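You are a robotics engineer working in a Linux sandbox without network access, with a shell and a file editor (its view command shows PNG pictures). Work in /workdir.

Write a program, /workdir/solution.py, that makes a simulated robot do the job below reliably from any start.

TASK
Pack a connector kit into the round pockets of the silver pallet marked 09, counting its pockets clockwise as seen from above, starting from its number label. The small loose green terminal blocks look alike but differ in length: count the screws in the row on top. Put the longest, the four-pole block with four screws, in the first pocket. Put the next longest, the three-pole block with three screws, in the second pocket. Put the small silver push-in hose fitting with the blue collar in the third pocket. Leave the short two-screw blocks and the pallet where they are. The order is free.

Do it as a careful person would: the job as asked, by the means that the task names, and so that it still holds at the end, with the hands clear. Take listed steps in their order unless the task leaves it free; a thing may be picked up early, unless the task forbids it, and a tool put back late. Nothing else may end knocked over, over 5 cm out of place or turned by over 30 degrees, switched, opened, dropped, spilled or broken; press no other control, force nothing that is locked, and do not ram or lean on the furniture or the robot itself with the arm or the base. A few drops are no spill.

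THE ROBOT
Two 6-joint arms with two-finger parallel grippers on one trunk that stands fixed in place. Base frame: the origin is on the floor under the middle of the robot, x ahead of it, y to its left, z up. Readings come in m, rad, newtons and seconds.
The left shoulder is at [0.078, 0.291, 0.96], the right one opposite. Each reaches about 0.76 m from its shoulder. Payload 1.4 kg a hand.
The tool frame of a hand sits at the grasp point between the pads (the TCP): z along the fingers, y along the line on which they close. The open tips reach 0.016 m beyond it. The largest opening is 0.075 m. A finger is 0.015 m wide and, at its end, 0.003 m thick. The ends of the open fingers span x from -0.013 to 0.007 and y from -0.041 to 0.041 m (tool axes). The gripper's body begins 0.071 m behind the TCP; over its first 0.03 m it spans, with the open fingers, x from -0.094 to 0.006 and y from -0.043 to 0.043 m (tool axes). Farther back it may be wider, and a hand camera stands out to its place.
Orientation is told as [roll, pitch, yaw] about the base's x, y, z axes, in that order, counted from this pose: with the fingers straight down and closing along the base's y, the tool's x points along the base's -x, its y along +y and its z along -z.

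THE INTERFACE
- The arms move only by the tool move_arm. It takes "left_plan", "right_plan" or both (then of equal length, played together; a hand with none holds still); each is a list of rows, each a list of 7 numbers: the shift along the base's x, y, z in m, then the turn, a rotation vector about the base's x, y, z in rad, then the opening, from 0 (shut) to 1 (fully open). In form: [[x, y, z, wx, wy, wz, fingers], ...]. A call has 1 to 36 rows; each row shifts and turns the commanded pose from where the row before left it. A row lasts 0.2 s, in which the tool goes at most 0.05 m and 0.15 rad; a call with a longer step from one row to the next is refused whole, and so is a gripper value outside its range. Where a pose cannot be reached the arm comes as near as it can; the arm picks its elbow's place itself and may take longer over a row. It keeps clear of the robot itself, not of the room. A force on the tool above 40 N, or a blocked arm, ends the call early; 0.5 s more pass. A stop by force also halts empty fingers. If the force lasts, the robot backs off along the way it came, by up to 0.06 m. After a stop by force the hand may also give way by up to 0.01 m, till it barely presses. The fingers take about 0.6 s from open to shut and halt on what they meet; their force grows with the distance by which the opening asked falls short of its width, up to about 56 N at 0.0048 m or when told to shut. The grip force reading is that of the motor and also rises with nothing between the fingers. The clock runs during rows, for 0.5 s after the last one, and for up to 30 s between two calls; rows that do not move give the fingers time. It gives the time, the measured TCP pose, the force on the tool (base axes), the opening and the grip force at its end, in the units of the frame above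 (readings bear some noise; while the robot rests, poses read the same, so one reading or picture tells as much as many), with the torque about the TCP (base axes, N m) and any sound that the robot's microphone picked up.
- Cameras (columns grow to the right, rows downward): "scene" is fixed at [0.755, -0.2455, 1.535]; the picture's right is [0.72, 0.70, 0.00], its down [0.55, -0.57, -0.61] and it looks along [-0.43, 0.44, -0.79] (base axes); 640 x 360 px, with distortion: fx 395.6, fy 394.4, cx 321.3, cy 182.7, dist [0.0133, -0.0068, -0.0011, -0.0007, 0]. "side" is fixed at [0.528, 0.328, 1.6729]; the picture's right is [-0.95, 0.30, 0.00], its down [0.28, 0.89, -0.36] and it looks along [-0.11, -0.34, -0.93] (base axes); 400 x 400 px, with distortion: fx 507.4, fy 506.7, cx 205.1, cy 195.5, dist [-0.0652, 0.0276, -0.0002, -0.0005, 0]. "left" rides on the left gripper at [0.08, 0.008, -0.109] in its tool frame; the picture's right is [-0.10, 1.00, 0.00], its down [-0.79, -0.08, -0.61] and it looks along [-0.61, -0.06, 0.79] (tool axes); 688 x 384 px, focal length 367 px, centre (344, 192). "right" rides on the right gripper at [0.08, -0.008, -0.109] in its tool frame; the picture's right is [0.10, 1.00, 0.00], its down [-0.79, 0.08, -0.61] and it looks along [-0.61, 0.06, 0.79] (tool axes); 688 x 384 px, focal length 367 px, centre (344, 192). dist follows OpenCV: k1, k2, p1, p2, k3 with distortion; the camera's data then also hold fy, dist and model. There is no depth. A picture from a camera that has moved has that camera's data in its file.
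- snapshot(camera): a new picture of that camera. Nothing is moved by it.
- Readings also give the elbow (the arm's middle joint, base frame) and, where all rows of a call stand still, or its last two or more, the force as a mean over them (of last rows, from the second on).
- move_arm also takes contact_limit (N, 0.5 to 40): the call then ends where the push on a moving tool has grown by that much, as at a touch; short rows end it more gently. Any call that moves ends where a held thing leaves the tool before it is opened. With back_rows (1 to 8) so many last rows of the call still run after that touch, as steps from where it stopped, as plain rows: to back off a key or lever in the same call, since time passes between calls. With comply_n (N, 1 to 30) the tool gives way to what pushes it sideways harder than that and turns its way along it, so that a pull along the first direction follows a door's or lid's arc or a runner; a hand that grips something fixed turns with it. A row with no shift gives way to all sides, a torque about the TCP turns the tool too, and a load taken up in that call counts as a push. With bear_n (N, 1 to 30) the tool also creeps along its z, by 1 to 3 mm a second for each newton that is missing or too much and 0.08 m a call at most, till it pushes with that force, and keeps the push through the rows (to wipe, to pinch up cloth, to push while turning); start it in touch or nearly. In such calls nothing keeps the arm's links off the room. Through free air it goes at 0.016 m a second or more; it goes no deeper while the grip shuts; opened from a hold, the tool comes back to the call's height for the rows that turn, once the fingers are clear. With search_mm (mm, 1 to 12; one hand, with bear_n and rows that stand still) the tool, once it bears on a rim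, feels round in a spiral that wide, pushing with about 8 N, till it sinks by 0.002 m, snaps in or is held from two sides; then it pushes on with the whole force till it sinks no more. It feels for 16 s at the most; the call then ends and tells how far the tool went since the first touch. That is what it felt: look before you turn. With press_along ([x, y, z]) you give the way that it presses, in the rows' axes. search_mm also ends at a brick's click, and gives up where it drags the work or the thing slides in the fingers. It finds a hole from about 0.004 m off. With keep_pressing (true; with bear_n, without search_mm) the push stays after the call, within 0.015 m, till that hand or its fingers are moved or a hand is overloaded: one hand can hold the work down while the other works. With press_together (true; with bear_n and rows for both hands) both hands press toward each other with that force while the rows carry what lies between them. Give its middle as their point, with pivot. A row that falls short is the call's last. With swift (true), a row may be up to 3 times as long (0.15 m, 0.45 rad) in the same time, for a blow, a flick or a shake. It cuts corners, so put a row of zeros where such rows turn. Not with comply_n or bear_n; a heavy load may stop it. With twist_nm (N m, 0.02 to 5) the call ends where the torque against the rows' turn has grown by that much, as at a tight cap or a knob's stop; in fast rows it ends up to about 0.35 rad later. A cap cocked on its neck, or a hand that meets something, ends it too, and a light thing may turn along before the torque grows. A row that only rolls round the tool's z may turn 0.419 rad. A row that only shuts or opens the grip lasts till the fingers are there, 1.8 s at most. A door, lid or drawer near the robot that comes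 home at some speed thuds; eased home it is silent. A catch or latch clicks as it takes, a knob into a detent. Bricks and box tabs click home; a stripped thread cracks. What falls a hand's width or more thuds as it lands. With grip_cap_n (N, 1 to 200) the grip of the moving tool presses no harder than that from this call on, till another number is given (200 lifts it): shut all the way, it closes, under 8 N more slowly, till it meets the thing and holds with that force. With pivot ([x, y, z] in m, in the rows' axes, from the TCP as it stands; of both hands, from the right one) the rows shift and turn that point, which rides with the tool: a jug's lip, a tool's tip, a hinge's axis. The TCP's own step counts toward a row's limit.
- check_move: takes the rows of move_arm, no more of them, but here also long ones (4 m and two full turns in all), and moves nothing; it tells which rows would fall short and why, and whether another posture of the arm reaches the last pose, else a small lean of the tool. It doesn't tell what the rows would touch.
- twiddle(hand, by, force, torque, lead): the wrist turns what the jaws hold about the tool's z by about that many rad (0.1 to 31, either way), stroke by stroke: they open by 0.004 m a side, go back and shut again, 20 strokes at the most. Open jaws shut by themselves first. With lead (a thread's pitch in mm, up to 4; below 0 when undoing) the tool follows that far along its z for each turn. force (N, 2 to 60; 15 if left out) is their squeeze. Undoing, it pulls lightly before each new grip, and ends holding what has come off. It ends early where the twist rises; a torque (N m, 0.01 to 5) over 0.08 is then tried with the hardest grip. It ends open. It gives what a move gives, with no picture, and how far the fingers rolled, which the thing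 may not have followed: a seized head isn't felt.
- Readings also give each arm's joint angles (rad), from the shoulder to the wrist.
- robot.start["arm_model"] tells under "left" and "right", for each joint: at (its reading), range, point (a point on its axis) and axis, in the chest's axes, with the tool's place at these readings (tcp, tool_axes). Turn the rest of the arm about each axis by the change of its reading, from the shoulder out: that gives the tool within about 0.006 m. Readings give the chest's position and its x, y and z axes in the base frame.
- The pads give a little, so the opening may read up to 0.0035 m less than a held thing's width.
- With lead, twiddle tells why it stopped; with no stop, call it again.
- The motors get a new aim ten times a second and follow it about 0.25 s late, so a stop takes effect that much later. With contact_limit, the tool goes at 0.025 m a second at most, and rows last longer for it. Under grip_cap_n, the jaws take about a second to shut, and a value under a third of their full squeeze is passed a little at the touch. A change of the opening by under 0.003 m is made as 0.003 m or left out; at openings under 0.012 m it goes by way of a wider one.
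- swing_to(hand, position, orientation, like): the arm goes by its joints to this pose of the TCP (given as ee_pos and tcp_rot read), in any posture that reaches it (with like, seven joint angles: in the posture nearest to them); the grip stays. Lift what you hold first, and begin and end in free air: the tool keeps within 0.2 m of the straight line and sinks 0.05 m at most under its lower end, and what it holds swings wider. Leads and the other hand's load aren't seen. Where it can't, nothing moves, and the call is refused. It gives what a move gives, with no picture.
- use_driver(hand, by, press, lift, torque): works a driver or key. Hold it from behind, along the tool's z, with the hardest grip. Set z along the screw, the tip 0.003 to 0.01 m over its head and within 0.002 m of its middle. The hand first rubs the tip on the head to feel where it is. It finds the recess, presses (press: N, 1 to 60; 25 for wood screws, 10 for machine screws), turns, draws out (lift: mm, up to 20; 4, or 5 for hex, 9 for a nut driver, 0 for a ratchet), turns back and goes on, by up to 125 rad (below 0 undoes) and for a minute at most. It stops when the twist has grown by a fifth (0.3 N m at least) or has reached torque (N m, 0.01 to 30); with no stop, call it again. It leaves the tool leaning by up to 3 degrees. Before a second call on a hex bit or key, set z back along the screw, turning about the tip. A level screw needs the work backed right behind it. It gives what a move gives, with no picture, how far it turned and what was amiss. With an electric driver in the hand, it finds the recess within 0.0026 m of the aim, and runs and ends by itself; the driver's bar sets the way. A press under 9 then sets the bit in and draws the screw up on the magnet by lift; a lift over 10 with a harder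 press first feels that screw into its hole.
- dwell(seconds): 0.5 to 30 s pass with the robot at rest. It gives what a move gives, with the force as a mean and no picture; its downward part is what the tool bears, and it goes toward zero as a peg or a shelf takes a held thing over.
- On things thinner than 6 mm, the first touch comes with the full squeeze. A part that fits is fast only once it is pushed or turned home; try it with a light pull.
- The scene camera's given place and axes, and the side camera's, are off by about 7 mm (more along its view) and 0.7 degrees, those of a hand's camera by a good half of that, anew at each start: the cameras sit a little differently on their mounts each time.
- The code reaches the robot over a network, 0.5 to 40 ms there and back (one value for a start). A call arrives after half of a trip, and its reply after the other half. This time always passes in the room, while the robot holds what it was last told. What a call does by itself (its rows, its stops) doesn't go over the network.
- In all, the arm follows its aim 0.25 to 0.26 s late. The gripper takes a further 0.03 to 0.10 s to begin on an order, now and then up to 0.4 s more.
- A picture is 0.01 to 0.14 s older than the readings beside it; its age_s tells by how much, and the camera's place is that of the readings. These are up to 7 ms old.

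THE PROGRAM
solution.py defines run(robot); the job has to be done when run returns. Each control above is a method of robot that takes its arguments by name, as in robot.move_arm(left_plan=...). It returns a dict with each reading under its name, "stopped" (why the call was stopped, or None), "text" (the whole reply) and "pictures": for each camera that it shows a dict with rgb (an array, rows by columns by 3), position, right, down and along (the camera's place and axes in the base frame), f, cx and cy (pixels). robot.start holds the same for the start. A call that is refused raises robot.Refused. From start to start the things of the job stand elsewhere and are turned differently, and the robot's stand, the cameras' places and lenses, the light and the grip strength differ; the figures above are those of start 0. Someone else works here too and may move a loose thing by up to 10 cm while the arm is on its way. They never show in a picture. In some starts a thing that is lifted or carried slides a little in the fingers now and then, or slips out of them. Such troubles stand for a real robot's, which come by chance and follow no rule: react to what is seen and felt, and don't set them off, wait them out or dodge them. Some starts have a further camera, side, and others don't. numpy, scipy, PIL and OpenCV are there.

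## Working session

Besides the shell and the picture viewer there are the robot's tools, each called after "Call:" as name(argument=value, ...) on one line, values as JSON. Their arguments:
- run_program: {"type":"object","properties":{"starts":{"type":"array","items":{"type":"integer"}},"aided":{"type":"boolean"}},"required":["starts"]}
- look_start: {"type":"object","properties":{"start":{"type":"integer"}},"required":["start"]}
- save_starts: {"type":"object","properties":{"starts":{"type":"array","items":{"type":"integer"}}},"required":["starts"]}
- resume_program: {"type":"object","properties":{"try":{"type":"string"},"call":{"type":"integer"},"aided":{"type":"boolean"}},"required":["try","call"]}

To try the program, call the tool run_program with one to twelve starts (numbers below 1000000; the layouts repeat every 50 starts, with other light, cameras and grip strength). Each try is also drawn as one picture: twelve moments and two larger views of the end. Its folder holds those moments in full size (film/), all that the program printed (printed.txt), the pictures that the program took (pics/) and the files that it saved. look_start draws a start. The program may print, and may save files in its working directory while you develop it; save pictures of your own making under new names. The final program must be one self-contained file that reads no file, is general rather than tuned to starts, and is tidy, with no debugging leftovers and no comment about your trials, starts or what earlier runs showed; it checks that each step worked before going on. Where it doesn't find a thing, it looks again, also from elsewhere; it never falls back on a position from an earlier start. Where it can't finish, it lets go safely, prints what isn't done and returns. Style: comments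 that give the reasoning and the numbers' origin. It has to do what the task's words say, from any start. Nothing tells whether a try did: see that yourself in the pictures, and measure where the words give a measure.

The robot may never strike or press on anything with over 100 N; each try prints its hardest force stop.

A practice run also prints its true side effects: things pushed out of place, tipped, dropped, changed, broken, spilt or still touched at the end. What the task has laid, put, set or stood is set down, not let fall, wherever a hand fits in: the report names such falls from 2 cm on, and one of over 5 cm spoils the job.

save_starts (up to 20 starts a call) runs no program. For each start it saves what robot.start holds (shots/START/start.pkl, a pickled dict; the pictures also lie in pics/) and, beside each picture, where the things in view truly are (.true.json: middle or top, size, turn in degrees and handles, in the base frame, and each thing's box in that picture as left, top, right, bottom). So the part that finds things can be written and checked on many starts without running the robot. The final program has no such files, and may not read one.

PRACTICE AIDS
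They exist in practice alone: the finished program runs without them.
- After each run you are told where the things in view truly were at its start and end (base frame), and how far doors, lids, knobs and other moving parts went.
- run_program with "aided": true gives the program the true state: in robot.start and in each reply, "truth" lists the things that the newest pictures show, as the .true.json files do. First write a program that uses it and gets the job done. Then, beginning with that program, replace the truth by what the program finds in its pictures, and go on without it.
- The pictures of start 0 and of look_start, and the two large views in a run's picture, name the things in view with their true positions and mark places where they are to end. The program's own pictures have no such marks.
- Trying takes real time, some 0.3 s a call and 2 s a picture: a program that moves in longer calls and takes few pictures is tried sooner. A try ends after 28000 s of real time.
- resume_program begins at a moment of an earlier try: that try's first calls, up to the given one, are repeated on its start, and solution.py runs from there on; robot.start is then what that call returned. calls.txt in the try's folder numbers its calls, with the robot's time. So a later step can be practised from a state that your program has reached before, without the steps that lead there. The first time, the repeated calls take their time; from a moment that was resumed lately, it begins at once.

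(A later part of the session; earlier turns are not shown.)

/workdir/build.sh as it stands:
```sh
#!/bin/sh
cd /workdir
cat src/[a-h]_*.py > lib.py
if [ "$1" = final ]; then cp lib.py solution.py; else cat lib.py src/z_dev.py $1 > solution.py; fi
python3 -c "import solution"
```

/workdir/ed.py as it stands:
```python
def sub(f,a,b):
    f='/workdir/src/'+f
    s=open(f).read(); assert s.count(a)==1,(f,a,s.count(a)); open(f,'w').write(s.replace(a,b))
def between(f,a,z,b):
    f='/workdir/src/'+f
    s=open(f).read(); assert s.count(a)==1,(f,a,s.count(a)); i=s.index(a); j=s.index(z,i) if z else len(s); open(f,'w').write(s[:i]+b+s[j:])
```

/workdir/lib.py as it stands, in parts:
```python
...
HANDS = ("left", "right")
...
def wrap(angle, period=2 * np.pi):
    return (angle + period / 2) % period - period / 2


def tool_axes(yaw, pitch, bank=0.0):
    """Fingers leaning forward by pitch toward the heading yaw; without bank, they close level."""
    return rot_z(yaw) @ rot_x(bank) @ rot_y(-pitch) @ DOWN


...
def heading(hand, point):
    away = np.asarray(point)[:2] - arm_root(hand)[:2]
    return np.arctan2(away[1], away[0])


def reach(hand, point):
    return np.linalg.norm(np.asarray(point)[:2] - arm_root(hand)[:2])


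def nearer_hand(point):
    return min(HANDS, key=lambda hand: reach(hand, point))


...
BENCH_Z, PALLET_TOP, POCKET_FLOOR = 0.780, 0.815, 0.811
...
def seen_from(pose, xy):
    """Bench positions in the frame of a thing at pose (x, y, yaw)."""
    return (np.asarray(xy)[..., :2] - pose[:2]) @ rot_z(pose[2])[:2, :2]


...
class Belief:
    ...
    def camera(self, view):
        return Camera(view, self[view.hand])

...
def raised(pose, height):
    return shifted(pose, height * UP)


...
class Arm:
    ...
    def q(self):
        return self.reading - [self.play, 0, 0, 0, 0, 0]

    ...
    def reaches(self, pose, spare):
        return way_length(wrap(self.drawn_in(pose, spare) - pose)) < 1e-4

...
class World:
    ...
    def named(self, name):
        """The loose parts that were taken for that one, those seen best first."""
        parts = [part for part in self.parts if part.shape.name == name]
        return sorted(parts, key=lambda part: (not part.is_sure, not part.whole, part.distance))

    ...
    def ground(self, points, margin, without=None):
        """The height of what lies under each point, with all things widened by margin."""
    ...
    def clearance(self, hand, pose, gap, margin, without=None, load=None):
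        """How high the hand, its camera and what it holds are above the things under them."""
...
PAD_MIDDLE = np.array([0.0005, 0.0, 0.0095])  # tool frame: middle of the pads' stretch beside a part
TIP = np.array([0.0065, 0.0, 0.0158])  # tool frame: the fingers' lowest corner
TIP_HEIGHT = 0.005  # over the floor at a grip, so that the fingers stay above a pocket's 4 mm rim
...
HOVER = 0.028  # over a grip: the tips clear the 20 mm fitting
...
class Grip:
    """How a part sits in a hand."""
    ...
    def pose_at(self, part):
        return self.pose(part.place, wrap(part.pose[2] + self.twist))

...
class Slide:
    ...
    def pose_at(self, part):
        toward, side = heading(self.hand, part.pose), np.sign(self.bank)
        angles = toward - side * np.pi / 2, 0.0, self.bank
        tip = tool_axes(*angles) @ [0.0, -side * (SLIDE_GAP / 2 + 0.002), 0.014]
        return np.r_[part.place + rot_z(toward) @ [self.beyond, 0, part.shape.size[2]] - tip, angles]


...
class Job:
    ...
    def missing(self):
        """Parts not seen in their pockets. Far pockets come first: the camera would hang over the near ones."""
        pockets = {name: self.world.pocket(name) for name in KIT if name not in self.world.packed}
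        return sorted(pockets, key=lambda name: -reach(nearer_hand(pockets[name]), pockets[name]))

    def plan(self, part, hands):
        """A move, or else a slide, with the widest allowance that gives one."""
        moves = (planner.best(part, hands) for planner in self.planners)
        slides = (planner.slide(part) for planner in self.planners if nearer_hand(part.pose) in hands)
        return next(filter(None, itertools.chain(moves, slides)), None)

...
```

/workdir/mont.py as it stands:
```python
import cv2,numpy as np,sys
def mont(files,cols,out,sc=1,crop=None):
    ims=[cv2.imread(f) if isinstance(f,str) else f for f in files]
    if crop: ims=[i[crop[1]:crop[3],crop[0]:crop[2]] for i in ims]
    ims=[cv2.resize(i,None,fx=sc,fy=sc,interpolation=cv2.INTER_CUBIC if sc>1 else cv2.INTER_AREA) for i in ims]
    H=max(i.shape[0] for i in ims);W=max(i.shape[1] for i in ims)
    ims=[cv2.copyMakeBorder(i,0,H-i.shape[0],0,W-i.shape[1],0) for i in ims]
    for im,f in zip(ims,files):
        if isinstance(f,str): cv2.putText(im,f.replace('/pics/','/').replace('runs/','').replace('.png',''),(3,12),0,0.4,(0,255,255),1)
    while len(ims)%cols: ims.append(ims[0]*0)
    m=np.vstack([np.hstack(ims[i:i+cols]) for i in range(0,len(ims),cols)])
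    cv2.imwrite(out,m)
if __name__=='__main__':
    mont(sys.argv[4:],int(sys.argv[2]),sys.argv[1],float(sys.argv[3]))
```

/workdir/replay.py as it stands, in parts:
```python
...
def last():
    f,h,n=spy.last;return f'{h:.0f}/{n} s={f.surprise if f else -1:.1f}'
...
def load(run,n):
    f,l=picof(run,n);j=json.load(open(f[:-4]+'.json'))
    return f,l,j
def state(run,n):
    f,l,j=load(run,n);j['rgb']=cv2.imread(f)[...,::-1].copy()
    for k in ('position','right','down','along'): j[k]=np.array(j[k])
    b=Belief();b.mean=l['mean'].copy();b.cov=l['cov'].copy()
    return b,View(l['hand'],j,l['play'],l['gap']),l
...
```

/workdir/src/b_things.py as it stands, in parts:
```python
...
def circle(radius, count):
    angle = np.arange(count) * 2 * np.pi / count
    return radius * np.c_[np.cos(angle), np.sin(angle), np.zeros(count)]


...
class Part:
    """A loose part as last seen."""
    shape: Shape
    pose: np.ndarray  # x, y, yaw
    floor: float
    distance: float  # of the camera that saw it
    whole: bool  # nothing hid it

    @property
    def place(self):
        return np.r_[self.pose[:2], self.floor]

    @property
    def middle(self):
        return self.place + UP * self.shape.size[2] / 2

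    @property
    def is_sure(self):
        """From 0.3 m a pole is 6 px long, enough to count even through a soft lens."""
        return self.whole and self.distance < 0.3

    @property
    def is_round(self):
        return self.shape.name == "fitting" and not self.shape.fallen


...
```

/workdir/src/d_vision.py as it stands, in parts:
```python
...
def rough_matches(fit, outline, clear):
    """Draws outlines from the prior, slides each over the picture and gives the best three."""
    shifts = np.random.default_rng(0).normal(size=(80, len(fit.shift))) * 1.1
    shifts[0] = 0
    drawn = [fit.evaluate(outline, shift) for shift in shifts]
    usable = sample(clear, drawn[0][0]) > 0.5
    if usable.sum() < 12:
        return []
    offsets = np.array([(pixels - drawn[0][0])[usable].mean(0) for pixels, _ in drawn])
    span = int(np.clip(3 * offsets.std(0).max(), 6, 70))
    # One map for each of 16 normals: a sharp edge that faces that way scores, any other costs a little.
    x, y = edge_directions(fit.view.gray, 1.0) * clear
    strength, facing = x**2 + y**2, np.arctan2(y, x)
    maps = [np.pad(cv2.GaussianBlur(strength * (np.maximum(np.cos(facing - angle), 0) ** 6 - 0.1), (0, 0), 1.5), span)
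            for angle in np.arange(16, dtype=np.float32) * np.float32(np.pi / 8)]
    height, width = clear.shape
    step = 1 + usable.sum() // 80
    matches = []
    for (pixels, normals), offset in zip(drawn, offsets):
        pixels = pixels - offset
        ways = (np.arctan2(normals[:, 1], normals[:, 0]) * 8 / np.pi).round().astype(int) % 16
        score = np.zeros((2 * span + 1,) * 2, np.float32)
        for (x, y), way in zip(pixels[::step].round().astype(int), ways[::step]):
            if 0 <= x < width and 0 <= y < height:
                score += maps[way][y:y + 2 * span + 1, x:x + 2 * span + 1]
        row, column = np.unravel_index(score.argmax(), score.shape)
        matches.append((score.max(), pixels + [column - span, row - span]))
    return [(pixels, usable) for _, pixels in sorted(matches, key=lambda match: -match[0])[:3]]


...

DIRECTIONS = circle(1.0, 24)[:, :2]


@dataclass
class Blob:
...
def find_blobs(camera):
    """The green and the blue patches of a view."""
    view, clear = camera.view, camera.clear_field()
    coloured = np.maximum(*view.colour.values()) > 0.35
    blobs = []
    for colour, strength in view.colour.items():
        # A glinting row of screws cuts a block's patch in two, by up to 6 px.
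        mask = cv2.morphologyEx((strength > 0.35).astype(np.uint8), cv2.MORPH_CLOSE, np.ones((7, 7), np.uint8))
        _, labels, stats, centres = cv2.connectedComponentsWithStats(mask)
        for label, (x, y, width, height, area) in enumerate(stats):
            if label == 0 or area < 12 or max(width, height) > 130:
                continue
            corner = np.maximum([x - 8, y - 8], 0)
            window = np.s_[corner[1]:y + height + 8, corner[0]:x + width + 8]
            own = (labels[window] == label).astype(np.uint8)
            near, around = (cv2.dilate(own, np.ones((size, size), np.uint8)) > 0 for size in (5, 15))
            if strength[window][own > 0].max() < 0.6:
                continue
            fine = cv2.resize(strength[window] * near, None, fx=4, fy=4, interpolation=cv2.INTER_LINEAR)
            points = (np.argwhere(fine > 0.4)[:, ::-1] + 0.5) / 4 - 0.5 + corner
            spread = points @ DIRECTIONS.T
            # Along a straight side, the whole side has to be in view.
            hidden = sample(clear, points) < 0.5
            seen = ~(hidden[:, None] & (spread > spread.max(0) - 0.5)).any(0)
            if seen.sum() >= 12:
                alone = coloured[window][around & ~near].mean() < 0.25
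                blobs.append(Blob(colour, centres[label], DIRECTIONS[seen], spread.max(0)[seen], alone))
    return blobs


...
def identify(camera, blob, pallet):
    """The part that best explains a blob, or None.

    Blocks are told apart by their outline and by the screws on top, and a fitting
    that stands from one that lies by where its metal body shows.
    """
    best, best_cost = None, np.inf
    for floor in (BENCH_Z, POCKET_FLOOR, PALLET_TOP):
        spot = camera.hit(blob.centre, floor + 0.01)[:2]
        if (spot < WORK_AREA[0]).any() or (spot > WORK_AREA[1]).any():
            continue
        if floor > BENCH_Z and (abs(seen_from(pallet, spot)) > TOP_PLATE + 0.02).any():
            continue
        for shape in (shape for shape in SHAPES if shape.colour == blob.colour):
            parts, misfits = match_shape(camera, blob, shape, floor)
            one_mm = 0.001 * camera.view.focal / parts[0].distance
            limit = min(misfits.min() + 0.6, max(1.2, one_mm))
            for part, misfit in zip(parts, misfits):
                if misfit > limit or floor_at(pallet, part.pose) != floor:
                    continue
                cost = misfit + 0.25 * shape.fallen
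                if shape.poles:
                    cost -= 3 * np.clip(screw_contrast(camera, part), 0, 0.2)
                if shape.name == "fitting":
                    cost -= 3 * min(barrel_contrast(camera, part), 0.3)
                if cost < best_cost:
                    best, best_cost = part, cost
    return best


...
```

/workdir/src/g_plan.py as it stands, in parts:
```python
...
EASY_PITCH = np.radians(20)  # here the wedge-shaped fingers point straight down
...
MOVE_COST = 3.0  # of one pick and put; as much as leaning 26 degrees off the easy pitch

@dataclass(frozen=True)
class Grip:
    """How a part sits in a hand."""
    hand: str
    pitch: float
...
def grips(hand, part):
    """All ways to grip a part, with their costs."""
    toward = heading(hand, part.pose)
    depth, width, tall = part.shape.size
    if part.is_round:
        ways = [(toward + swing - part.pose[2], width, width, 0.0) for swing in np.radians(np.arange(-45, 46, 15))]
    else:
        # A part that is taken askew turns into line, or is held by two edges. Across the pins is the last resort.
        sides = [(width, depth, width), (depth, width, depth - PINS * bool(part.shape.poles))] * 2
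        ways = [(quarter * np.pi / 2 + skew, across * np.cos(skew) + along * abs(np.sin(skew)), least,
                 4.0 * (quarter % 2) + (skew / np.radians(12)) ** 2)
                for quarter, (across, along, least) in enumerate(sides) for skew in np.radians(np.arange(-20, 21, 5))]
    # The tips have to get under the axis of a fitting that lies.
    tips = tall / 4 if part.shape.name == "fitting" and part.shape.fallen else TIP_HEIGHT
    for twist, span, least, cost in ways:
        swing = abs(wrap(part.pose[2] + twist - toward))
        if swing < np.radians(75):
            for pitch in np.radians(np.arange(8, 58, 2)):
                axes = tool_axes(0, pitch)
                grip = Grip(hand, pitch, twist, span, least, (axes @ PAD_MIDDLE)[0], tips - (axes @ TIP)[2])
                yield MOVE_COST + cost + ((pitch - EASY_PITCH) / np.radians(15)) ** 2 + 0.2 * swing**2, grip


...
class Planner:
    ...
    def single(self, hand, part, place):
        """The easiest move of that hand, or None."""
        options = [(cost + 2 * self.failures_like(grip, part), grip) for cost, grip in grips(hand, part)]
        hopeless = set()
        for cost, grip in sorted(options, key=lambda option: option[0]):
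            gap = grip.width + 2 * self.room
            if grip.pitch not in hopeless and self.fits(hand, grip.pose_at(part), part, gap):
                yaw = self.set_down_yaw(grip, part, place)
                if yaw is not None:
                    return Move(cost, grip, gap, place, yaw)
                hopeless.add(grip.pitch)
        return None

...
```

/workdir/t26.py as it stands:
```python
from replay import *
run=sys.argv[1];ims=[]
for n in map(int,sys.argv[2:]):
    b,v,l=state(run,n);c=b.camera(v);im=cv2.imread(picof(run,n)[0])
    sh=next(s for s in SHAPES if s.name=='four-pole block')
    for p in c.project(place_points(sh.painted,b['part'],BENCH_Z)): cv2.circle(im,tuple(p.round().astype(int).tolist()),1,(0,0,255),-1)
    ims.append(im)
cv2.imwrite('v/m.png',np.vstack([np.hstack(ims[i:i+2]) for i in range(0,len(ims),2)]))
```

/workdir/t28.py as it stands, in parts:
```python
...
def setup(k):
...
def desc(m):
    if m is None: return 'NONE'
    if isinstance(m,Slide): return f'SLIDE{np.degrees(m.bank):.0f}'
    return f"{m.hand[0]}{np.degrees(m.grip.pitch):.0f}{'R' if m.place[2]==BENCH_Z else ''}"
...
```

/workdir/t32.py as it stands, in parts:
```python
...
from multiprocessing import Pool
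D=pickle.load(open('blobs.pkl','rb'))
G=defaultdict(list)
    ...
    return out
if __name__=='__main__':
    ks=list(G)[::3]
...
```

```bash
cd /workdir && python3 - <<'E'
from ed import *
sub('d_vision.py','''DIRECTIONS = circle(1.0, 24)[:, :2]
''','''DIRECTIONS = circle(1.0, 24)[:, :2]
OUTLINE_LOSS = {"green": 0.7, "blue": -0.2}  # px; dark and glinting edges lose their green in the blur
''')
sub('d_vision.py','''                blobs.append(Blob(colour, centres[label], DIRECTIONS[seen], spread.max(0)[seen], alone))
''','''                extents = spread.max(0) + OUTLINE_LOSS[colour]
                blobs.append(Blob(colour, centres[label], DIRECTIONS[seen], extents[seen], alone))
''')
sub('d_vision.py','''    best, best_cost = None, np.inf
    for floor''','''    matches = []
    for floor''')
sub('d_vision.py','''                if cost < best_cost:
                    best, best_cost = part, cost
    return best
''','''                matches.append((cost, part))
    if not matches:
        return None
    least, best = min(matches, key=lambda match: match[0])
    best.lead = min((cost - least for cost, part in matches if part.shape.name != best.shape.name), default=np.inf)
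    return best
''')
sub('b_things.py','''    whole: bool  # nothing hid it
''','''    whole: bool  # nothing hid it
    lead: float = 0.0  # px by which it fits better than any part of another name
''')
E
./build.sh; cat > t33.py <<'E'
from replay import *
from collections import Counter,defaultdict
from multiprocessing import Pool
D=pickle.load(open('blobs.pkl','rb'))
G=defaultdict(list)
for d in D:
    if d['part'][4]<.47 and d['blob'].colour=='green': G[d['run'],d['n']].append(d)
def work(k):
    b,v,_=state(*k);c=b.camera(v);out=[]
    for d in G[k]:
        bl=d['blob'];p=identify(c,replace(bl,extents=bl.extents+OUTLINE_LOSS['green']),b['pallet'])
        if p: out.append(dict(d,p=(p.shape.name,p.shape.fallen,p.pose,p.floor,p.distance,p.whole,p.lead),el=np.degrees(np.arcsin((c.place[2]-p.floor-.007)/p.distance))))
    return out
if __name__=='__main__':
    with Pool(2) as p: R=sum(p.map(work,list(G)),[])
    pickle.dump(R,open('blobs2.pkl','wb'))
E
OMP_NUM_THREADS=1 OPENBLAS_NUM_THREADS=1 timeout 560 python3 t33.py; cat > t34.py <<'E'
from replay import *
from collections import Counter
R=pickle.load(open('blobs2.pkl','rb'))
np.set_printoptions(precision=2)
for lo,hi in ((0,.2),(.2,.25),(.25,.3),(.3,.36),(.36,.46)):
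    S=[d for d in R if lo<=d['p'][4]<hi and d['p'][5]]
    print(lo,hi,len(S),sorted(Counter(((d['true'] or 'none')[:3],d['p'][0][:3]+'F'*d['p'][1]) for d in S).items()))
    for e0,e1 in ((0,20),(20,32),(32,90)):
        x=[min(d['p'][6],2) for d in S if d['true']==d['p'][0] and e0<=d['el']<e1]
        if x: print('    el',e0,len(x),'lead pct',np.percentile(x,[2,10,25,50]))
for d in R:
    if d['p'][5] and d['true'] and d['p'][4]<.33 and (d['true']!=d['p'][0] or d['p'][1]): print(d['run'],d['n'],d['true'][:3],d['tz'],d['p'][0][:3],d['p'][1],d['p'][3],f"d{d['p'][4]:.2f} el{d['el']:.0f} lead {d['p'][6]:.2f}")
E
python3 t34.py
```

```text
0 0.2 422 [(('fou', 'fou'), 174), (('fou', 'thr'), 3), (('non', 'fouF'), 1), (('thr', 'fouF'), 1), (('thr', 'thr'), 130), (('two', 'two'), 113)]
    el 0 119 lead pct [0.51 0.95 1.11 1.5 ]
    el 20 176 lead pct [0.87 1.04 1.25 1.75]
    el 32 122 lead pct [0.99 1.18 1.34 1.6 ]
0.2 0.25 557 [(('fou', 'fou'), 141), (('non', 'two'), 1), (('thr', 'thr'), 304), (('thr', 'two'), 6), (('two', 'thr'), 1), (('two', 'two'), 104)]
    el 0 115 lead pct [0.15 0.44 0.66 0.79]
    el 20 131 lead pct [0.52 0.79 1.05 1.28]
    el 32 303 lead pct [0.81 1.03 1.18 1.44]
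0.25 0.3 291 [(('fou', 'fou'), 71), (('fou', 'thr'), 4), (('non', 'fou'), 1), (('non', 'two'), 2), (('thr', 'thr'), 83), (('thr', 'thrF'), 1), (('thr', 'two'), 4), (('two', 'two'), 125)]
    el 0 84 lead pct [0.04 0.43 0.7  1.01]
    el 20 87 lead pct [0.36 0.69 0.95 1.17]
    el 32 109 lead pct [0.79 0.91 1.03 1.19]
0.3 0.36 488 [(('fou', 'fou'), 146), (('fou', 'thr'), 2), (('non', 'thr'), 1), (('non', 'two'), 93), (('thr', 'thr'), 68), (('thr', 'two'), 1), (('two', 'thr'), 1), (('two', 'two'), 176)]
    el 0 125 lead pct [0.04 0.08 0.17 0.73]
    el 20 159 lead pct [0.2  0.38 0.5  0.71]
    el 32 106 lead pct [0.58 0.86 1.01 1.13]
0.36 0.46 844 [(('fou', 'fou'), 114), (('non', 'fou'), 3), (('non', 'fouF'), 3), (('non', 'thr'), 4), (('non', 'two'), 136), (('non', 'twoF'), 2), (('thr', 'thr'), 70), (('thr', 'two'), 5), (('two', 'fou'), 1), (('two', 'fouF'), 1), (('two', 'two'), 505)]
    el 0 141 lead pct [0.12 0.23 0.26 0.41]
    el 20 364 lead pct [0.09 0.18 0.29 0.48]
    el 32 184 lead pct [0.18 0.32 0.54 0.85]
011_start17 77 thr 0.818 fou True 0.811 d0.19 el27 lead inf
011_start25 33 fou 0.787 thr False 0.78 d0.15 el18 lead 0.50
011_start25 35 fou 0.787 thr False 0.78 d0.15 el15 lead 0.75
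011_start25 119 thr 0.818 two False 0.811 d0.25 el14 lead 0.08
011_start25 123 thr 0.818 thr True 0.811 d0.26 el6 lead 0.06
011_start4 28 thr 0.787 two False 0.78 d0.28 el28 lead 0.00
014_start10 82 thr 0.818 two False 0.811 d0.33 el24 lead 0.05
014_start18 33 fou 0.787 thr False 0.78 d0.26 el16 lead 0.06
014_start18 35 thr 0.787 two False 0.78 d0.21 el17 lead 0.24
014_start18 35 fou 0.787 thr False 0.78 d0.26 el14 lead 0.16
014_start2 75 thr 0.787 two False 0.815 d0.26 el32 lead 0.13
014_start25 35 fou 0.787 thr False 0.78 d0.15 el13 lead 0.22
014_start25 112 thr 0.818 two False 0.811 d0.25 el10 lead 0.16
014_start25 114 thr 0.818 two False 0.811 d0.25 el7 lead 0.10
017_start19 31 thr 0.787 two False 0.78 d0.25 el14 lead 0.11
017_start19 31 fou 0.787 thr False 0.78 d0.30 el11 lead 0.12
017_start19 33 thr 0.787 two False 0.78 d0.25 el14 lead 0.03
017_start19 33 fou 0.787 thr False 0.78 d0.30 el11 lead 0.09
017_start19 35 thr 0.787 two False 0.78 d0.24 el9 lead 0.05
017_start19 35 fou 0.787 thr False 0.78 d0.29 el8 lead 0.08
017_start27 62 thr 0.818 two False 0.811 d0.29 el16 lead 0.24
017_start30 98 two 0.787 thr False 0.78 d0.22 el13 lead 0.07
```

```bash
cd /workdir && grep -n "" runs/017_start35/log.txt | grep -v "pallet\|  app\| to \[" | cut -c1-230 | sed -n '20,110p'; python3 t26.py 017_start35 $(grep SNAP runs/017_start35/log.txt | awk '{print $3}' | sed -n '7p;9p;11p;13p')
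```

```text
40:  41.2 SNAP 24 right four[686. -60. 787.] thre[596. -40. 787.] push[627.   7. 790.] conv[531. 101. 797.]
42:  41.2  seen fit(624,-1,-125°,0,d26) | kept fou(692,-57,0°,0,d41) two(674,-137,0°,0,d42) thr(595,-49,0°,0,d34)
43:  41.2 PLAN 0.012 0.009 fit(624,-1,-125°,0,d26) ('left', 'right') None
44:  41.2 PLAN 0.006 0.009 fit(624,-1,-125°,0,d26) ('left', 'right') None
45:  41.2 PLAN 0.006 0.005 fit(624,-1,-125°,0,d26) ('left', 'right') None
46:  41.2 SLIDE 0.012 0.009 fit(624,-1,-125°,0,d26) None
47:  41.2 SLIDE 0.006 0.009 fit(624,-1,-125°,0,d26) None
48:  41.2 SLIDE 0.006 0.005 fit(624,-1,-125°,0,d26) None
49:  41.2 PLAN 0.012 0.009 thr(595,-49,0°,0,d34) ('left', 'right') ('left', 'cost 6.2 pitch 46 twist -5', array([561.9, 148.1, 811. ]))
52:  58.5 SNAP 27 left four[686. -60. 787.] thre[596. -40. 787.] push[627.   7. 790.] conv[531. 101. 797.]
54:  58.5  seen thr(595,-49,0°,0,d26) fou(686,-70,0°,0,d34) two(675,-141,0°,0,d35) fit(624,-2,-150°,0,d27) | kept
55:  58.5  part True s=1.3 e=0.24 n=24 bias=-1.0 thr(596,-49,-1°,0,d26) rel [ 77.8   5.9 100.5]
57:  61.6 SNAP 29 left four[686. -60. 787.] thre[596. -40. 787.] push[627.   7. 790.] conv[531. 101. 797.]
59:  61.6  part True s=1.6 e=0.15 n=24 bias=-0.5 thr(594,-50,-1°,0,d26) rel [56.5  7.4 79.8]
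60:  61.6 PLAN 0.012 0.009 thr(594,-50,-1°,0,d26) ['left'] ('left', 'cost 5.8 pitch 44 twist -5', array([562.4, 147.7, 811. ]))
61:  64.8 l gap 34.8 -> 35.0 z 856.5
63:  67.9 SNAP 32 left four[686. -60. 787.] thre[596. -40. 787.] push[627.   7. 790.] conv[531. 101. 797.]
64:  67.9  part True s=1.7 e=0.24 n=24 bias=-1.2 thr(594,-50,-0°,0,d26) rel [ 5.7  1.6 50.8]
66:  69.7 SNAP 34 left four[686. -60. 787.] thre[596. -40. 787.] push[627.   7. 790.] conv[531. 101. 797.]
67:  69.7  part True s=1.7 e=0.22 n=24 bias=-1.1 thr(595,-50,0°,0,d26) rel [ 5.1  2.8 42.4]
69:  71.5 SNAP 36 left four[686. -60. 787.] thre[596. -40. 787.] push[627.   7. 790.] conv[531. 101. 797.]
70:  71.5  part True s=1.8 e=0.18 n=24 bias=-1.4 thr(595,-50,-0°,0,d26) rel [ 8.2  1.5 26.1]
73:  75.0 l   LOW [589.1 -49.4 800.9] err [-0.8 -1.8  0.3] [-0.8  1.1 -0.7]
74:  77.2 l gap 0.0 -> 14.6 z 797.7
75:  77.2 SNAP 41 left four[686. -60. 787.] thre[595. -41. 787.] push[627.   7. 790.] conv[531. 101. 797.]
76:  77.2  HELD chk thr [-1.1 10.6] 1477 believed [594.8 -51.4 783.5] gap 14.6
78:  78.9 SNAP 43 left four[686. -60. 787.] thre[594. -40. 797.] push[627.   7. 790.] conv[531. 101. 797.]
79:  78.9  HELD chk thr [-2.1 10. ] 1529 believed [594.  -50.6 794. ] gap 14.6
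81:  84.2 SNAP 45 left four[686. -60. 787.] thre[556. 159. 838.] push[627.   7. 790.] conv[531. 101. 797.]
82:  84.2  HELD chk thr [-0.2  5.1] 1399 believed [561.1 149.  832.8] gap 14.6
83:  84.2 SNAP 46 left four[686. -60. 787.] thre[556. 159. 838.] push[627.   7. 790.] conv[531. 101. 797.]
88:  90.3 l   LOW [556.1 149.2 832.2] err [ 0.1  0.2 -2.4] [-0.3  1.1  0.2]
89:  90.3 SNAP 51 left four[686. -60. 787.] thre[558. 158. 820.] push[627.   7. 790.] conv[531. 101. 797.]
90:  90.3  HELD rel thr [-0.8  2.7] 1318 believed [563.  147.3 815.6] gap 14.6
91:  91.6 l gap 24.8 -> 24.6 z 829.6
94:  99.4 SNAP 56 left four[686. -60. 787.] thre[558. 158. 818.] push[627.   7. 790.] conv[531. 101. 797.]
96:  99.4  pocket three-pole block 3.1
97:  99.4  seen | kept fou(686,-70,0°,0,d34) two(675,-141,0°,0,d35) fit(624,-2,-150°,0,d27)
98:  99.4 PLAN 0.012 0.009 fit(624,-2,-150°,0,d27) ('left', 'right') None
99:  99.4 PLAN 0.006 0.009 fit(624,-2,-150°,0,d27) ('left', 'right') None
100:  99.4 PLAN 0.006 0.005 fit(624,-2,-150°,0,d27) ('left', 'right') None
101:  99.4 SLIDE 0.012 0.009 fit(624,-2,-150°,0,d27) None
102:  99.4 SLIDE 0.006 0.009 fit(624,-2,-150°,0,d27) None
103:  99.4 SLIDE 0.006 0.005 fit(624,-2,-150°,0,d27) None
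104:  99.4 PLAN 0.012 0.009 fou(686,-70,0°,0,d34) ('left', 'right') ('right', 'cost 7.0 pitch 50 twist 0', array([493.4, 142.1, 811. ]))
107: 114.5 SNAP 59 right four[686. -60. 787.] thre[558. 158. 818.] push[627.   7. 790.] conv[531. 101. 797.]
109: 114.5  seen two(673,-143,0°,0,d24) fou(684,-73,0°,0,d24) fit(623,-5,160°,0,d20) | kept
110: 114.5  part True s=1.4 e=0.26 n=24 bias=-1.1 fou(686,-72,-0°,0,d24) rel [ 87.1 -10.8  94. ]
112: 117.5 SNAP 61 right four[677.  -2. 787.] thre[558. 158. 818.] push[627.   7. 790.] conv[531. 101. 797.]
114: 117.5  part False s=19.5 e=1.08 n=24 bias=-6.6 fou(686,-72,-0°,0,d24) rel [49.6 -8.1 64.4]
115: 117.5  seen fou(675,-14,0°,0,d23) fit(623,-6,100°,0,d20) fit?(591,90,35°,0,d29) | kept two(673,-143,0°,0,d24)
116: 117.5  part True s=1.1 e=0.19 n=24 bias=-0.7 fou(677,-12,-1°,0,d23) rel [81.  43.9 65.1]
118: 119.9 SNAP 63 right four[677.  -2. 787.] thre[558. 158. 818.] push[627.   7. 790.] conv[531. 101. 797.]
120: 119.9  part True s=1.5 e=0.21 n=24 bias=-0.8 fou(676,-12,-1°,0,d23) rel [ 78.5 -10.   90. ]
121: 119.9 PLAN 0.012 0.009 fou(676,-12,-1°,0,d23) ['right'] ('right', 'cost 8.3 pitch 52 twist 10', array([493.5, 142.1, 811. ]))
122: 123.2 r gap 41.1 -> 40.2 z 868.0
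124: 125.5 SNAP 66 right four[677.  -2. 787.] thre[558. 158. 818.] push[627.   7. 790.] conv[531. 101. 797.]
125: 125.5  part True s=1.4 e=0.22 n=24 bias=-0.6 fou(677,-11,-0°,0,d23) rel [ 5.6 -1.3 51.5]
127: 127.3 SNAP 68 right four[677.  -2. 787.] thre[558. 158. 818.] push[627.   7. 790.] conv[531. 101. 797.]
128: 127.3  part True s=1.2 e=0.24 n=24 bias=-0.8 fou(677,-11,0°,0,d23) rel [ 8.4 -1.4 36.2]
130: 129.0 SNAP 70 right four[677.  -2. 787.] thre[558. 158. 818.] push[627.   7. 790.] conv[531. 101. 797.]
131: 129.0  part True s=2.0 e=0.26 n=24 bias=-0.9 fou(678,-11,1°,0,d23) rel [ 9.3 -1.3 26. ]
134: 132.6 r   LOW [670.7 -12.1 799.8] err [0.1 1.8 1.4] [-1.1  0.6  0.3]
135: 134.9 r gap 0.0 -> 19.7 z 800.6
136: 134.9 SNAP 75 right four[676.   0. 787.] thre[558. 158. 818.] push[627.   7. 790.] conv[531. 101. 797.]
137: 134.9  HELD chk fou [ 3.5 -1.9] 2433 believed [678.4  -9.2 786.4] gap 19.7
139: 136.7 SNAP 77 right four[675.  -1. 797.] thre[558. 158. 818.] push[627.   7. 790.] conv[531. 101. 797.]
140: 136.7  HELD chk fou [ 3.3 -1.3] 2388 believed [677.9  -9.3 797.2] gap 19.7
142: 142.6 SNAP 79 right four[487. 140. 827.] thre[558. 158. 818.] push[627.   7. 790.] conv[531. 101. 797.]
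143: 142.6  HELD chk fou [ 4.7 -0.8] 2530 believed [490.2 139.3 828.6] gap 19.7
144: 142.6 SNAP 80 right four[487. 140. 827.] thre[558. 158. 818.] push[627.   7. 790.] conv[531. 101. 797.]
150: 149.8 r   LOW [488.3 136.6 832.2] err [ 2.3  0.7 -0.5] [0.  0.4 0. ]
151: 149.8 SNAP 86 right four[491. 147. 818.] thre[558. 158. 818.] push[627.   7. 790.] conv[531. 101. 797.]
152: 149.8  HELD rel fou [3.5 4.1] 2323 believed [494.4 143.8 817.5] gap 19.7
153: 151.1 r gap 31.1 -> 30.7 z 830.6
156: 157.5 SNAP 91 right four[490. 147. 818.] thre[558. 158. 818.] push[627.   7. 790.] conv[531. 101. 797.]
158: 157.5  pocket four-pole block 1.5
159: 157.5  seen | kept two(673,-143,0°,0,d24) fit(623,-6,100°,0,d20) fit?(591,90,35°,0,d29)
160: 157.5 PLAN 0.012 0.009 fit(623,-6,100°,0,d20) ('left', 'right') ('left', 'cost 5.2 pitch 42 twist -129', array([571.1,  28.4, 811. ]))
163: 173.1 SNAP 95 left four[490. 147. 818.] thre[558. 158. 818.] push[627.   7. 790.] conv[531. 101. 797.]
165: 173.1  seen fit(623,-4,-55°,0,d23) | kept two(673,-143,0°,0,d24) fit?(591,90,35°,0,d29)
166: 173.1  part True s=0.2 e=0.10 n=24 bias=-0.2 fit(623,-4,-55°,0,d23) rel [62.   8.6 79.1]
168: 176.2 SNAP 97 left four[490. 147. 818.] thre[558. 158. 818.] push[627.   7. 790.] conv[531. 101. 797.]
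170: 176.2  part True s=0.5 e=0.13 n=24 bias=0.3 fit(623,-4,-55°,0,d23) rel [57.6  8.2 81.9]
171: 176.2 PLAN 0.012 0.009 fit(623,-4,-55°,0,d23) ['left'] None
172: 176.2 PLAN 0.006 0.009 fit(623,-4,-55°,0,d23) ['left'] None
173: 176.2 PLAN 0.006 0.005 fit(623,-4,-55°,0,d23) ['left'] None
174: 176.2 PLAN 0.012 0.009 fit(623,-4,-55°,0,d23) ('left', 'right') None
175: 176.2 PLAN 0.006 0.009 fit(623,-4,-55°,0,d23) ('left', 'right') None
176: 176.2 PLAN 0.006 0.005 fit(623,-4,-55°,0,d23) ('left', 'right') None
177: 176.2 SLIDE 0.012 0.009 fit(623,-4,-55°,0,d23) None
```

View /workdir/v/m.png

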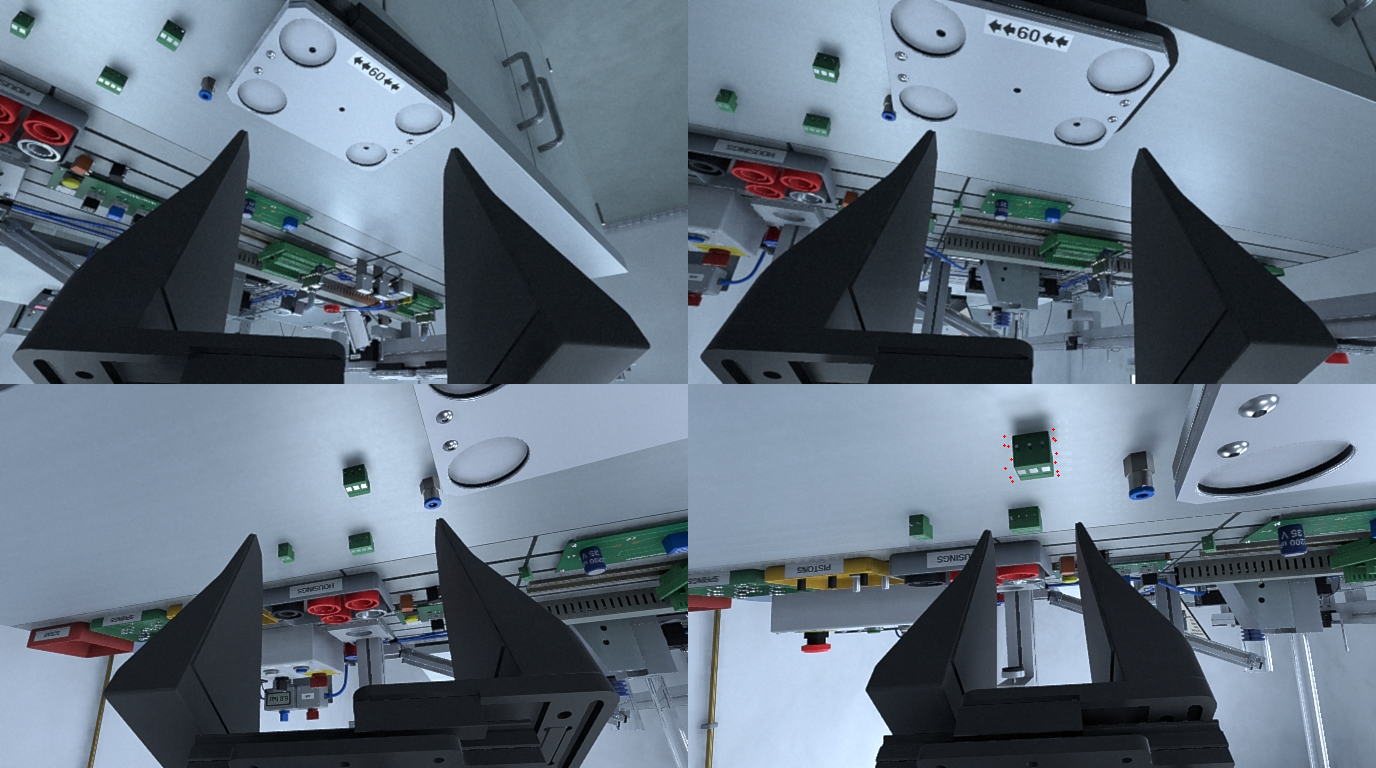

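```bash
cd /workdir && cat > t35.py <<'E'
from t28 import *
j,T=setup(35);w=j.world
for n in ('four-pole block','three-pole block'):
    p=w.named(n)[0];w.parts.remove(p);w.packed[n]=p.shape
p=w.named('fitting')[0];print(w.pallet, seen_from(w.pallet,p.pose)*1e3)
for hand in HANDS:
    print(hand,np.degrees(heading(hand,p.pose)),reach(hand,p.pose))
    for sw in range(-75,76,15):
        row=[]
        for pitch in range(20,58,4):
            axes=tool_axes(0,np.radians(pitch))
            g=Grip(hand,np.radians(pitch),heading(hand,p.pose)+np.radians(sw),.0124,.0124,(axes@PAD_MIDDLE)[0],TIP_HEIGHT-(axes@TIP)[2])
            pose=g.pose_at(p);a=j.arms[hand]
            r=[a.reaches(pose,s) and a.reaches(raised(pose,HOVER),s) for s in (.012,.006)]
            row.append(f"{'R' if r[0] else 'r' if r[1] else '-'}{w.clearance(hand,pose,.0124+.018,.005,p)*1e3:3.0f}/{w.clearance(hand,pose,.0124+.010,.002,p)*1e3:3.0f}")
        print(f'{sw:4d}',*row)
E
python3 t35.py
```

```text
[ 0.5  0.1 -3.1] [-87.4  94.9]
left -27.245681808906923 0.6400078124523169
 -75 --30/  4 --30/ -6 --30/ -5 --30/ -4 --30/ -3 --30/ -2 --30/ -2 --30/ -1 --30/ -1 --30/  1
 -60 --30/  4 --30/  3 --30/  2 --30/  0 --30/ -1 --30/ -3 --30/ -4 --30/ -6 --30/ -8 --30/-10
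 -45 --30/-15 --30/-16 --30/-16 --30/-17 --30/-17 --30/-18 --30/-19 --30/-19 r-30/-23 R-34/-34
 -30 --30/-15 --30/-16 --30/-16 --30/-17 --30/-17 --30/-18 r-30/-19 R-30/-19 R-33/-33 R-44/-44
 -15 --30/-15 --16/-16 --16/-16 --17/-17 --17/-17 r-18/-18 R-19/-19 R-19/-19 R-23/-23 R-34/-34
   0 -  5/  5 -  5/  5 -  5/  5 -  5/  5 -  5/ -1 r -3/ -3 R -4/ -4 R-13/-13 R-23/-23 R-34/-34
  15 -  5/  5 -  5/  5 -  5/  5 -  5/  5 -  5/  5 r -3/  5 R -4/ -4 R-13/-13 R-23/-23 R-34/-34
  30 -  4/  5 -  3/  5 -  2/  2 -  0/  0 - -1/ -1 - -3/ -3 r -4/ -4 R-13/-13 R-23/-23 R-34/-34
  45 -  4/  4 -  3/  3 -  2/  2 --17/  0 --17/ -1 --18/ -3 --19/ -4 --19/ -6 r-20/ -8 R-21/-10
  60 --15/  4 --16/  3 --16/  2 --17/  0 --17/ -1 --18/-18 --19/-19 --19/-19 --20/-20 --21/-21
  75 --15/-15 --16/-16 --16/-16 --17/-17 --17/-17 --18/-18 --19/-19 --19/-19 --20/-20 --21/-21
right 28.348772330933848 0.6465369285663426
 -75 --30/-15 --30/-16 --30/-16 --17/-17 --17/-17 --18/-18 --19/-19 --19/-19 --23/-23 --34/-34
 -60 -  5/  5 -  5/  5 -  2/-16 --17/-17 --17/-17 --18/-18 --19/-19 --19/-19 --23/-23 --34/-34
 -45 -  5/  5 -  5/  5 -  5/  5 -  5/  5 -  5/  5 -  5/  5 - -4/ -4 --13/-13 --23/-23 r-34/-34
 -30 -  5/  5 -  5/  5 -  2/  5 -  0/  0 - -1/ -1 - -3/ -3 - -4/ -4 R-13/-13 R-23/-23 R-34/-34
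 -15 -  4/  4 -  3/  3 -  2/  2 -  0/  0 - -1/ -1 - -3/ -3 R -4/ -4 R -6/ -6 R -8/ -8 R-10/-10
   0 --15/  4 --16/  3 --16/  2 --17/  0 --17/ -1 --18/ -3 R-19/ -4 R-19/ -6 R-20/ -8 R-21/-10
  15 --15/-15 --16/-16 --16/-16 --17/-17 --17/-17 --18/-18 R-19/-19 R-19/-19 R-20/-20 R-21/-21
  30 --30/-15 --30/-16 --30/-16 --30/-17 --17/-17 --18/-18 --19/-19 R-19/-19 R-20/-20 R-21/-21
  45 --30/-15 --30/-16 --30/-16 --30/-17 --30/-17 --30/-18 --30/-19 --30/-19 --30/-20 r-30/-21
  60 --30/-15 --30/-16 --30/-16 --30/-17 --30/  5 --30/  5 --30/  5 --30/  5 --30/  5 --30/  1
  75 --30/ -7 --30/ -6 --30/ -5 --30/ -4 --30/ -3 --30/ -2 --30/ -2 --30/ -1 --30/ -1 --30/  1
```

```bash
cd /workdir && cat > t36.py <<'E'
from replay import *
seen=set()
for run in sorted(os.listdir('runs')):
    f=f'runs/{run}/log.pkl'
    if not os.path.exists(f): continue
    L=pickle.load(open(f,'rb'));last={}
    for l in L:
        for t in l.get('truth') or []:
            if 'centre' not in t: continue
            c=np.array(t['centre']);k=t['name']
            if k in last and 'two-pole' not in k:
                c0,y0,g0=last[k]
                if np.linalg.norm(c-c0)>.012 and abs(c[2]-c0[2])<.002 and l['gap']>.024 and g0>.024 and np.linalg.norm(c-c0)<.12:
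                    print(run,l['n'],k[:12],c0*1e3,'->',c*1e3,f"{np.linalg.norm(c-c0)*1e3:.0f}",y0,t.get('yaw'))
            last[k]=c,t.get('yaw'),l['gap']
E
python3 t36.py | head -50
```

```text
Traceback (most recent call last):
  File "/workdir/t36.py", line 15, in <module>
    last[k]=c,t.get('yaw'),l['gap']
                           ~^^^^^^^
KeyError: 'gap'
```

```bash
cd /workdir && sed -i "s/    L=pickle.load(open(f,'rb'));last={}/    L=[l for l in pickle.load(open(f,'rb')) if 'gap' in l];last={}/" t36.py; python3 t36.py | head -50; ls runs | wc -l
```

```text
007_start0 5 plug-in rela [752.  -5. 789.] -> [771. -44. 789.] 43 -70.0 -105.0
007_start0 7 plug-in rela [752.  -5. 789.] -> [771. -44. 789.] 43 -70.0 -105.0
007_start0 7 cylinder hou [692. -88. 796.] -> [738. -88. 796.] 46 -90.0 21.0
007_start0 10 cylinder hou [738. -88. 796.] -> [ 692. -182.  796.] 105 21.0 -16.0
007_start0 10 cylinder hou [ 692. -182.  796.] -> [ 692. -135.  796.] 47 -16.0 -53.0
007_start0 10 cylinder hou [ 692. -135.  796.] -> [692. -88. 796.] 47 -53.0 -90.0
007_start0 10 piston [ 692. -249.  794.] -> [ 692. -285.  794.] 36 -90.0 -90.0
007_start0 10 piston [ 692. -285.  794.] -> [ 692. -321.  794.] 36 -90.0 -90.0
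007_start0 12 plug-in rela [771. -44. 789.] -> [752.  -5. 789.] 43 -105.0 -70.0
007_start0 12 cylinder hou [692. -88. 796.] -> [ 692. -135.  796.] 47 -90.0 -53.0
007_start0 12 cylinder hou [ 692. -135.  796.] -> [738. -88. 796.] 66 -53.0 21.0
007_start0 17 cylinder hou [738. -88. 796.] -> [692. -88. 796.] 46 21.0 -90.0
007_start0 17 plug-in rela [752.  -5. 789.] -> [771. -44. 789.] 43 -70.0 -105.0
007_start0 17 cylinder hou [692. -88. 796.] -> [738. -88. 796.] 46 -90.0 21.0
007_start0 19 plug-in rela [771. -44. 789.] -> [752.  -5. 789.] 43 -105.0 -70.0
007_start0 19 cylinder hou [738. -88. 796.] -> [692. -88. 796.] 46 21.0 -90.0
007_start0 19 plug-in rela [752.  -5. 789.] -> [771. -44. 789.] 43 -70.0 -105.0
007_start0 19 cylinder hou [692. -88. 796.] -> [738. -88. 796.] 46 -90.0 21.0
007_start0 21 plug-in rela [771. -44. 789.] -> [752.  -5. 789.] 43 -105.0 -70.0
007_start0 21 cylinder hou [738. -88. 796.] -> [692. -88. 796.] 46 21.0 -90.0
007_start0 21 plug-in rela [752.  -5. 789.] -> [771. -44. 789.] 43 -70.0 -105.0
007_start0 21 cylinder hou [692. -88. 796.] -> [738. -88. 796.] 46 -90.0 21.0
007_start0 24 cylinder hou [738. -88. 796.] -> [692. -88. 796.] 46 21.0 -90.0
007_start0 24 cylinder hou [692. -88. 796.] -> [ 692. -135.  796.] 47 -90.0 -53.0
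007_start0 24 plug-in rela [771. -44. 789.] -> [752.  -5. 789.] 43 -105.0 -70.0
007_start0 24 cylinder hou [ 692. -135.  796.] -> [738. -88. 796.] 66 -53.0 21.0
007_start0 26 cylinder hou [738. -88. 796.] -> [692. -88. 796.] 46 21.0 -90.0
007_start0 26 cylinder hou [692. -88. 796.] -> [ 692. -135.  796.] 47 -90.0 -53.0
007_start0 26 cylinder hou [ 692. -135.  796.] -> [738. -88. 796.] 66 -53.0 21.0
007_start0 28 cylinder hou [738. -88. 796.] -> [692. -88. 796.] 46 21.0 -90.0
007_start0 28 cylinder hou [692. -88. 796.] -> [ 692. -135.  796.] 47 -90.0 -53.0
007_start0 28 cylinder hou [ 692. -135.  796.] -> [738. -88. 796.] 66 -53.0 21.0
007_start0 30 cylinder hou [738. -88. 796.] -> [692. -88. 796.] 46 21.0 -90.0
007_start0 30 cylinder hou [692. -88. 796.] -> [738. -88. 796.] 46 -90.0 21.0
007_start0 30 cylinder hou [738. -88. 796.] -> [ 692. -135.  796.] 66 21.0 -53.0
007_start0 32 cylinder hou [ 692. -135.  796.] -> [692. -88. 796.] 47 -53.0 -90.0
007_start0 32 cylinder hou [692. -88. 796.] -> [ 692. -135.  796.] 47 -90.0 -53.0
007_start0 32 cylinder hou [ 692. -135.  796.] -> [738. -88. 796.] 66 -53.0 21.0
007_start0 32 cylinder hou [738. -88. 796.] -> [ 692. -182.  796.] 105 21.0 -16.0
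007_start0 32 cylinder hou [ 692. -182.  796.] -> [ 738. -135.  796.] 66 -16.0 58.0
007_start0 32 plug-in rela [752.  -5. 789.] -> [771. -44. 789.] 43 -70.0 -105.0
007_start0 34 cylinder hou [ 738. -135.  796.] -> [692. -88. 796.] 66 58.0 -90.0
007_start0 34 cylinder hou [692. -88. 796.] -> [ 692. -135.  796.] 47 -90.0 -53.0
007_start0 34 cylinder hou [ 692. -135.  796.] -> [ 692. -182.  796.] 47 -53.0 -16.0
007_start0 34 cylinder hou [ 692. -182.  796.] -> [738. -88. 796.] 105 -16.0 21.0
007_start0 34 cylinder hou [738. -88. 796.] -> [ 738. -135.  796.] 47 21.0 58.0
007_start0 34 plug-in rela [771. -44. 789.] -> [752.  -5. 789.] 43 -105.0 -70.0
007_start0 34 plug-in rela [752.  -5. 789.] -> [771. -44. 789.] 43 -70.0 -105.0
007_start0 37 cylinder hou [ 738. -135.  796.] -> [692. -88. 796.] 66 58.0 -90.0
007_start0 37 cylinder hou [692. -88. 796.] -> [ 692. -135.  796.] 47 -90.0 -53.0
49Traceback (most recent call last):
  File "/workdir/t36.py", line 14, in <module>
    print(run,l['n'],k[:12],c0*1e3,'->',c*1e3,f"{np.linalg.norm(c-c0)*1e3:.0f}",y0,t.get('yaw'))
    ~~~~~^^^^^^^^^^^^^^^^^^^^^^^^^^^^^^^^^^^^^^^^^^^^^^^^^^^^^^^^^^^^^^^^^^^^^^^^^^^^^^^^^^^^^^^
BrokenPipeError: [Errno 32] Broken pipe
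```

```bash
cd /workdir && sed -i "s/'two-pole' not in k:/k[:4] in ('four','thre','push','conv'):/" t36.py; python3 t36.py | head -40
```

```text
011_start1 89 three-pole t [596. -40. 787.] -> [554. -80. 787.] 58 -90.0 -94.0
011_start1 91 three-pole t [554. -80. 787.] -> [ 530. -104.  787.] 34 -94.0 -93.0
011_start2 133 three-pole t [596. -90. 787.] -> [536. -87. 787.] 60 -90.0 -85.0
014_start1 59 four-pole te [524.   0. 787.] -> [540. -65. 787.] 67 -89.0 -89.0
014_start2 81 four-pole te [ 686. -110.  787.] -> [739. -51. 787.] 79 -90.0 -87.0
017_start19 91 four-pole te [686. -60. 787.] -> [741. -12. 787.] 73 -90.0 -87.0
017_start23 31 three-pole t [496. -40. 787.] -> [576. -11. 787.] 85 -90.0 -81.0
017_start29 122 three-pole t [546.  10. 787.] -> [593.  -7. 787.] 50 -90.0 -99.0
017_start30 28 three-pole t [546. -40. 787.] -> [613.  -5. 787.] 76 -90.0 -84.0
017_start35 61 four-pole te [686. -60. 787.] -> [677.  -2. 787.] 59 -90.0 -88.0
```

```bash
cd /workdir && python3 - <<'E'
from ed import *
between('g_plan.py','''    # The tips have to get under the axis''','''

@dataclass
class Planner''','''    # The tips have to get under the axis of a fitting that lies. Half way up a part, they hold
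    # it less well, but the hand clears the pallet more easily.
    heights = [(TIP_HEIGHT, 0.0), (tall / 2 + 0.001, 2.0)]
    if part.shape.name == "fitting" and part.shape.fallen:
        heights = [(tall / 4, 0.0)]
    for (twist, span, least, way_cost), (tips, height_cost) in itertools.product(ways, heights):
        swing = abs(wrap(part.pose[2] + twist - toward))
        if swing < np.radians(75):
            cost = MOVE_COST + way_cost + height_cost + 0.2 * swing**2
            for pitch in np.radians(np.arange(8, 58, 2)):
                axes = tool_axes(0, pitch)
                grip = Grip(hand, pitch, twist, span, least, (axes @ PAD_MIDDLE)[0], tips - (axes @ TIP)[2])
                yield cost + ((pitch - EASY_PITCH) / np.radians(15)) ** 2, grip
''')
sub('g_plan.py','''if grip.pitch not in hopeless and''','''if (grip.pitch, grip.height) not in hopeless and''')
sub('g_plan.py','''hopeless.add(grip.pitch)''','''hopeless.add((grip.pitch, grip.height))''')
sub('g_plan.py','''np.radians(np.arange(-45, 46, 15))]''','''np.radians(np.arange(-70, 71, 10))]''')
E
./build.sh; cat > t37.py <<'E'
from t28 import *
from multiprocessing import Pool
def work(a):
    k,s=a;rng=np.random.default_rng(k*100+s);j,T=setup(k);w=j.world
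    names=j.missing();i=rng.integers(3)
    for n in names[:i]:
        p=w.named(n)[0];w.parts.remove(p);w.packed[n]=p.shape
    p=w.named(names[i])[0];x4=T['four-pole terminal block']['centre'][0]
    for _ in range(200):
        a=rng.uniform(0,2*np.pi);q=p.pose+np.r_[rng.uniform(.05,.1)*np.array([np.cos(a),np.sin(a)]),rng.uniform(-.2,.2)]
        if q[0]<x4+.06 and w.ground(q[None],p.shape.radius+.012,p)[0]==BENCH_Z: break
    p.pose=q;t=time.process_time();m=j.plan(p,HANDS);t=time.process_time()-t
    if m is None:  # others first
        for n in names[i+1:]:
            o=w.named(n)[0];w.parts.remove(o);w.packed[n]=o.shape
        m=j.plan(p,HANDS)
    return k,s,names[i],q,seen_from(w.pallet,q),reach(nearer_hand(q),q),desc(m),t
if __name__=='__main__':
    with Pool(2) as P: R=P.map(work,[(k,s) for k in range(40) for s in range(int(sys.argv[1]))],1)
    print(len(R),'slides',sum('SLIDE' in r[6] for r in R),'none',sum('NONE' in r[6] for r in R),'cpu',np.percentile([r[7] for r in R],[50,90,99,100]))
    for r in R:
        if 'NONE' in r[6]: print(r[0],r[1],r[2][:5],r[3]*[1e3,1e3,57.3],'local',r[4]*1e3,f'r{r[5]:.3f} {r[7]:.1f}s')
E
time OMP_NUM_THREADS=1 OPENBLAS_NUM_THREADS=1 timeout 560 python3 t37.py 10
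```

```text
400 slides 4 none 0 cpu [0.1 1.6 3.8 9. ]
real	2m20.744s
user	4m37.608s
sys	0m0.141s
```

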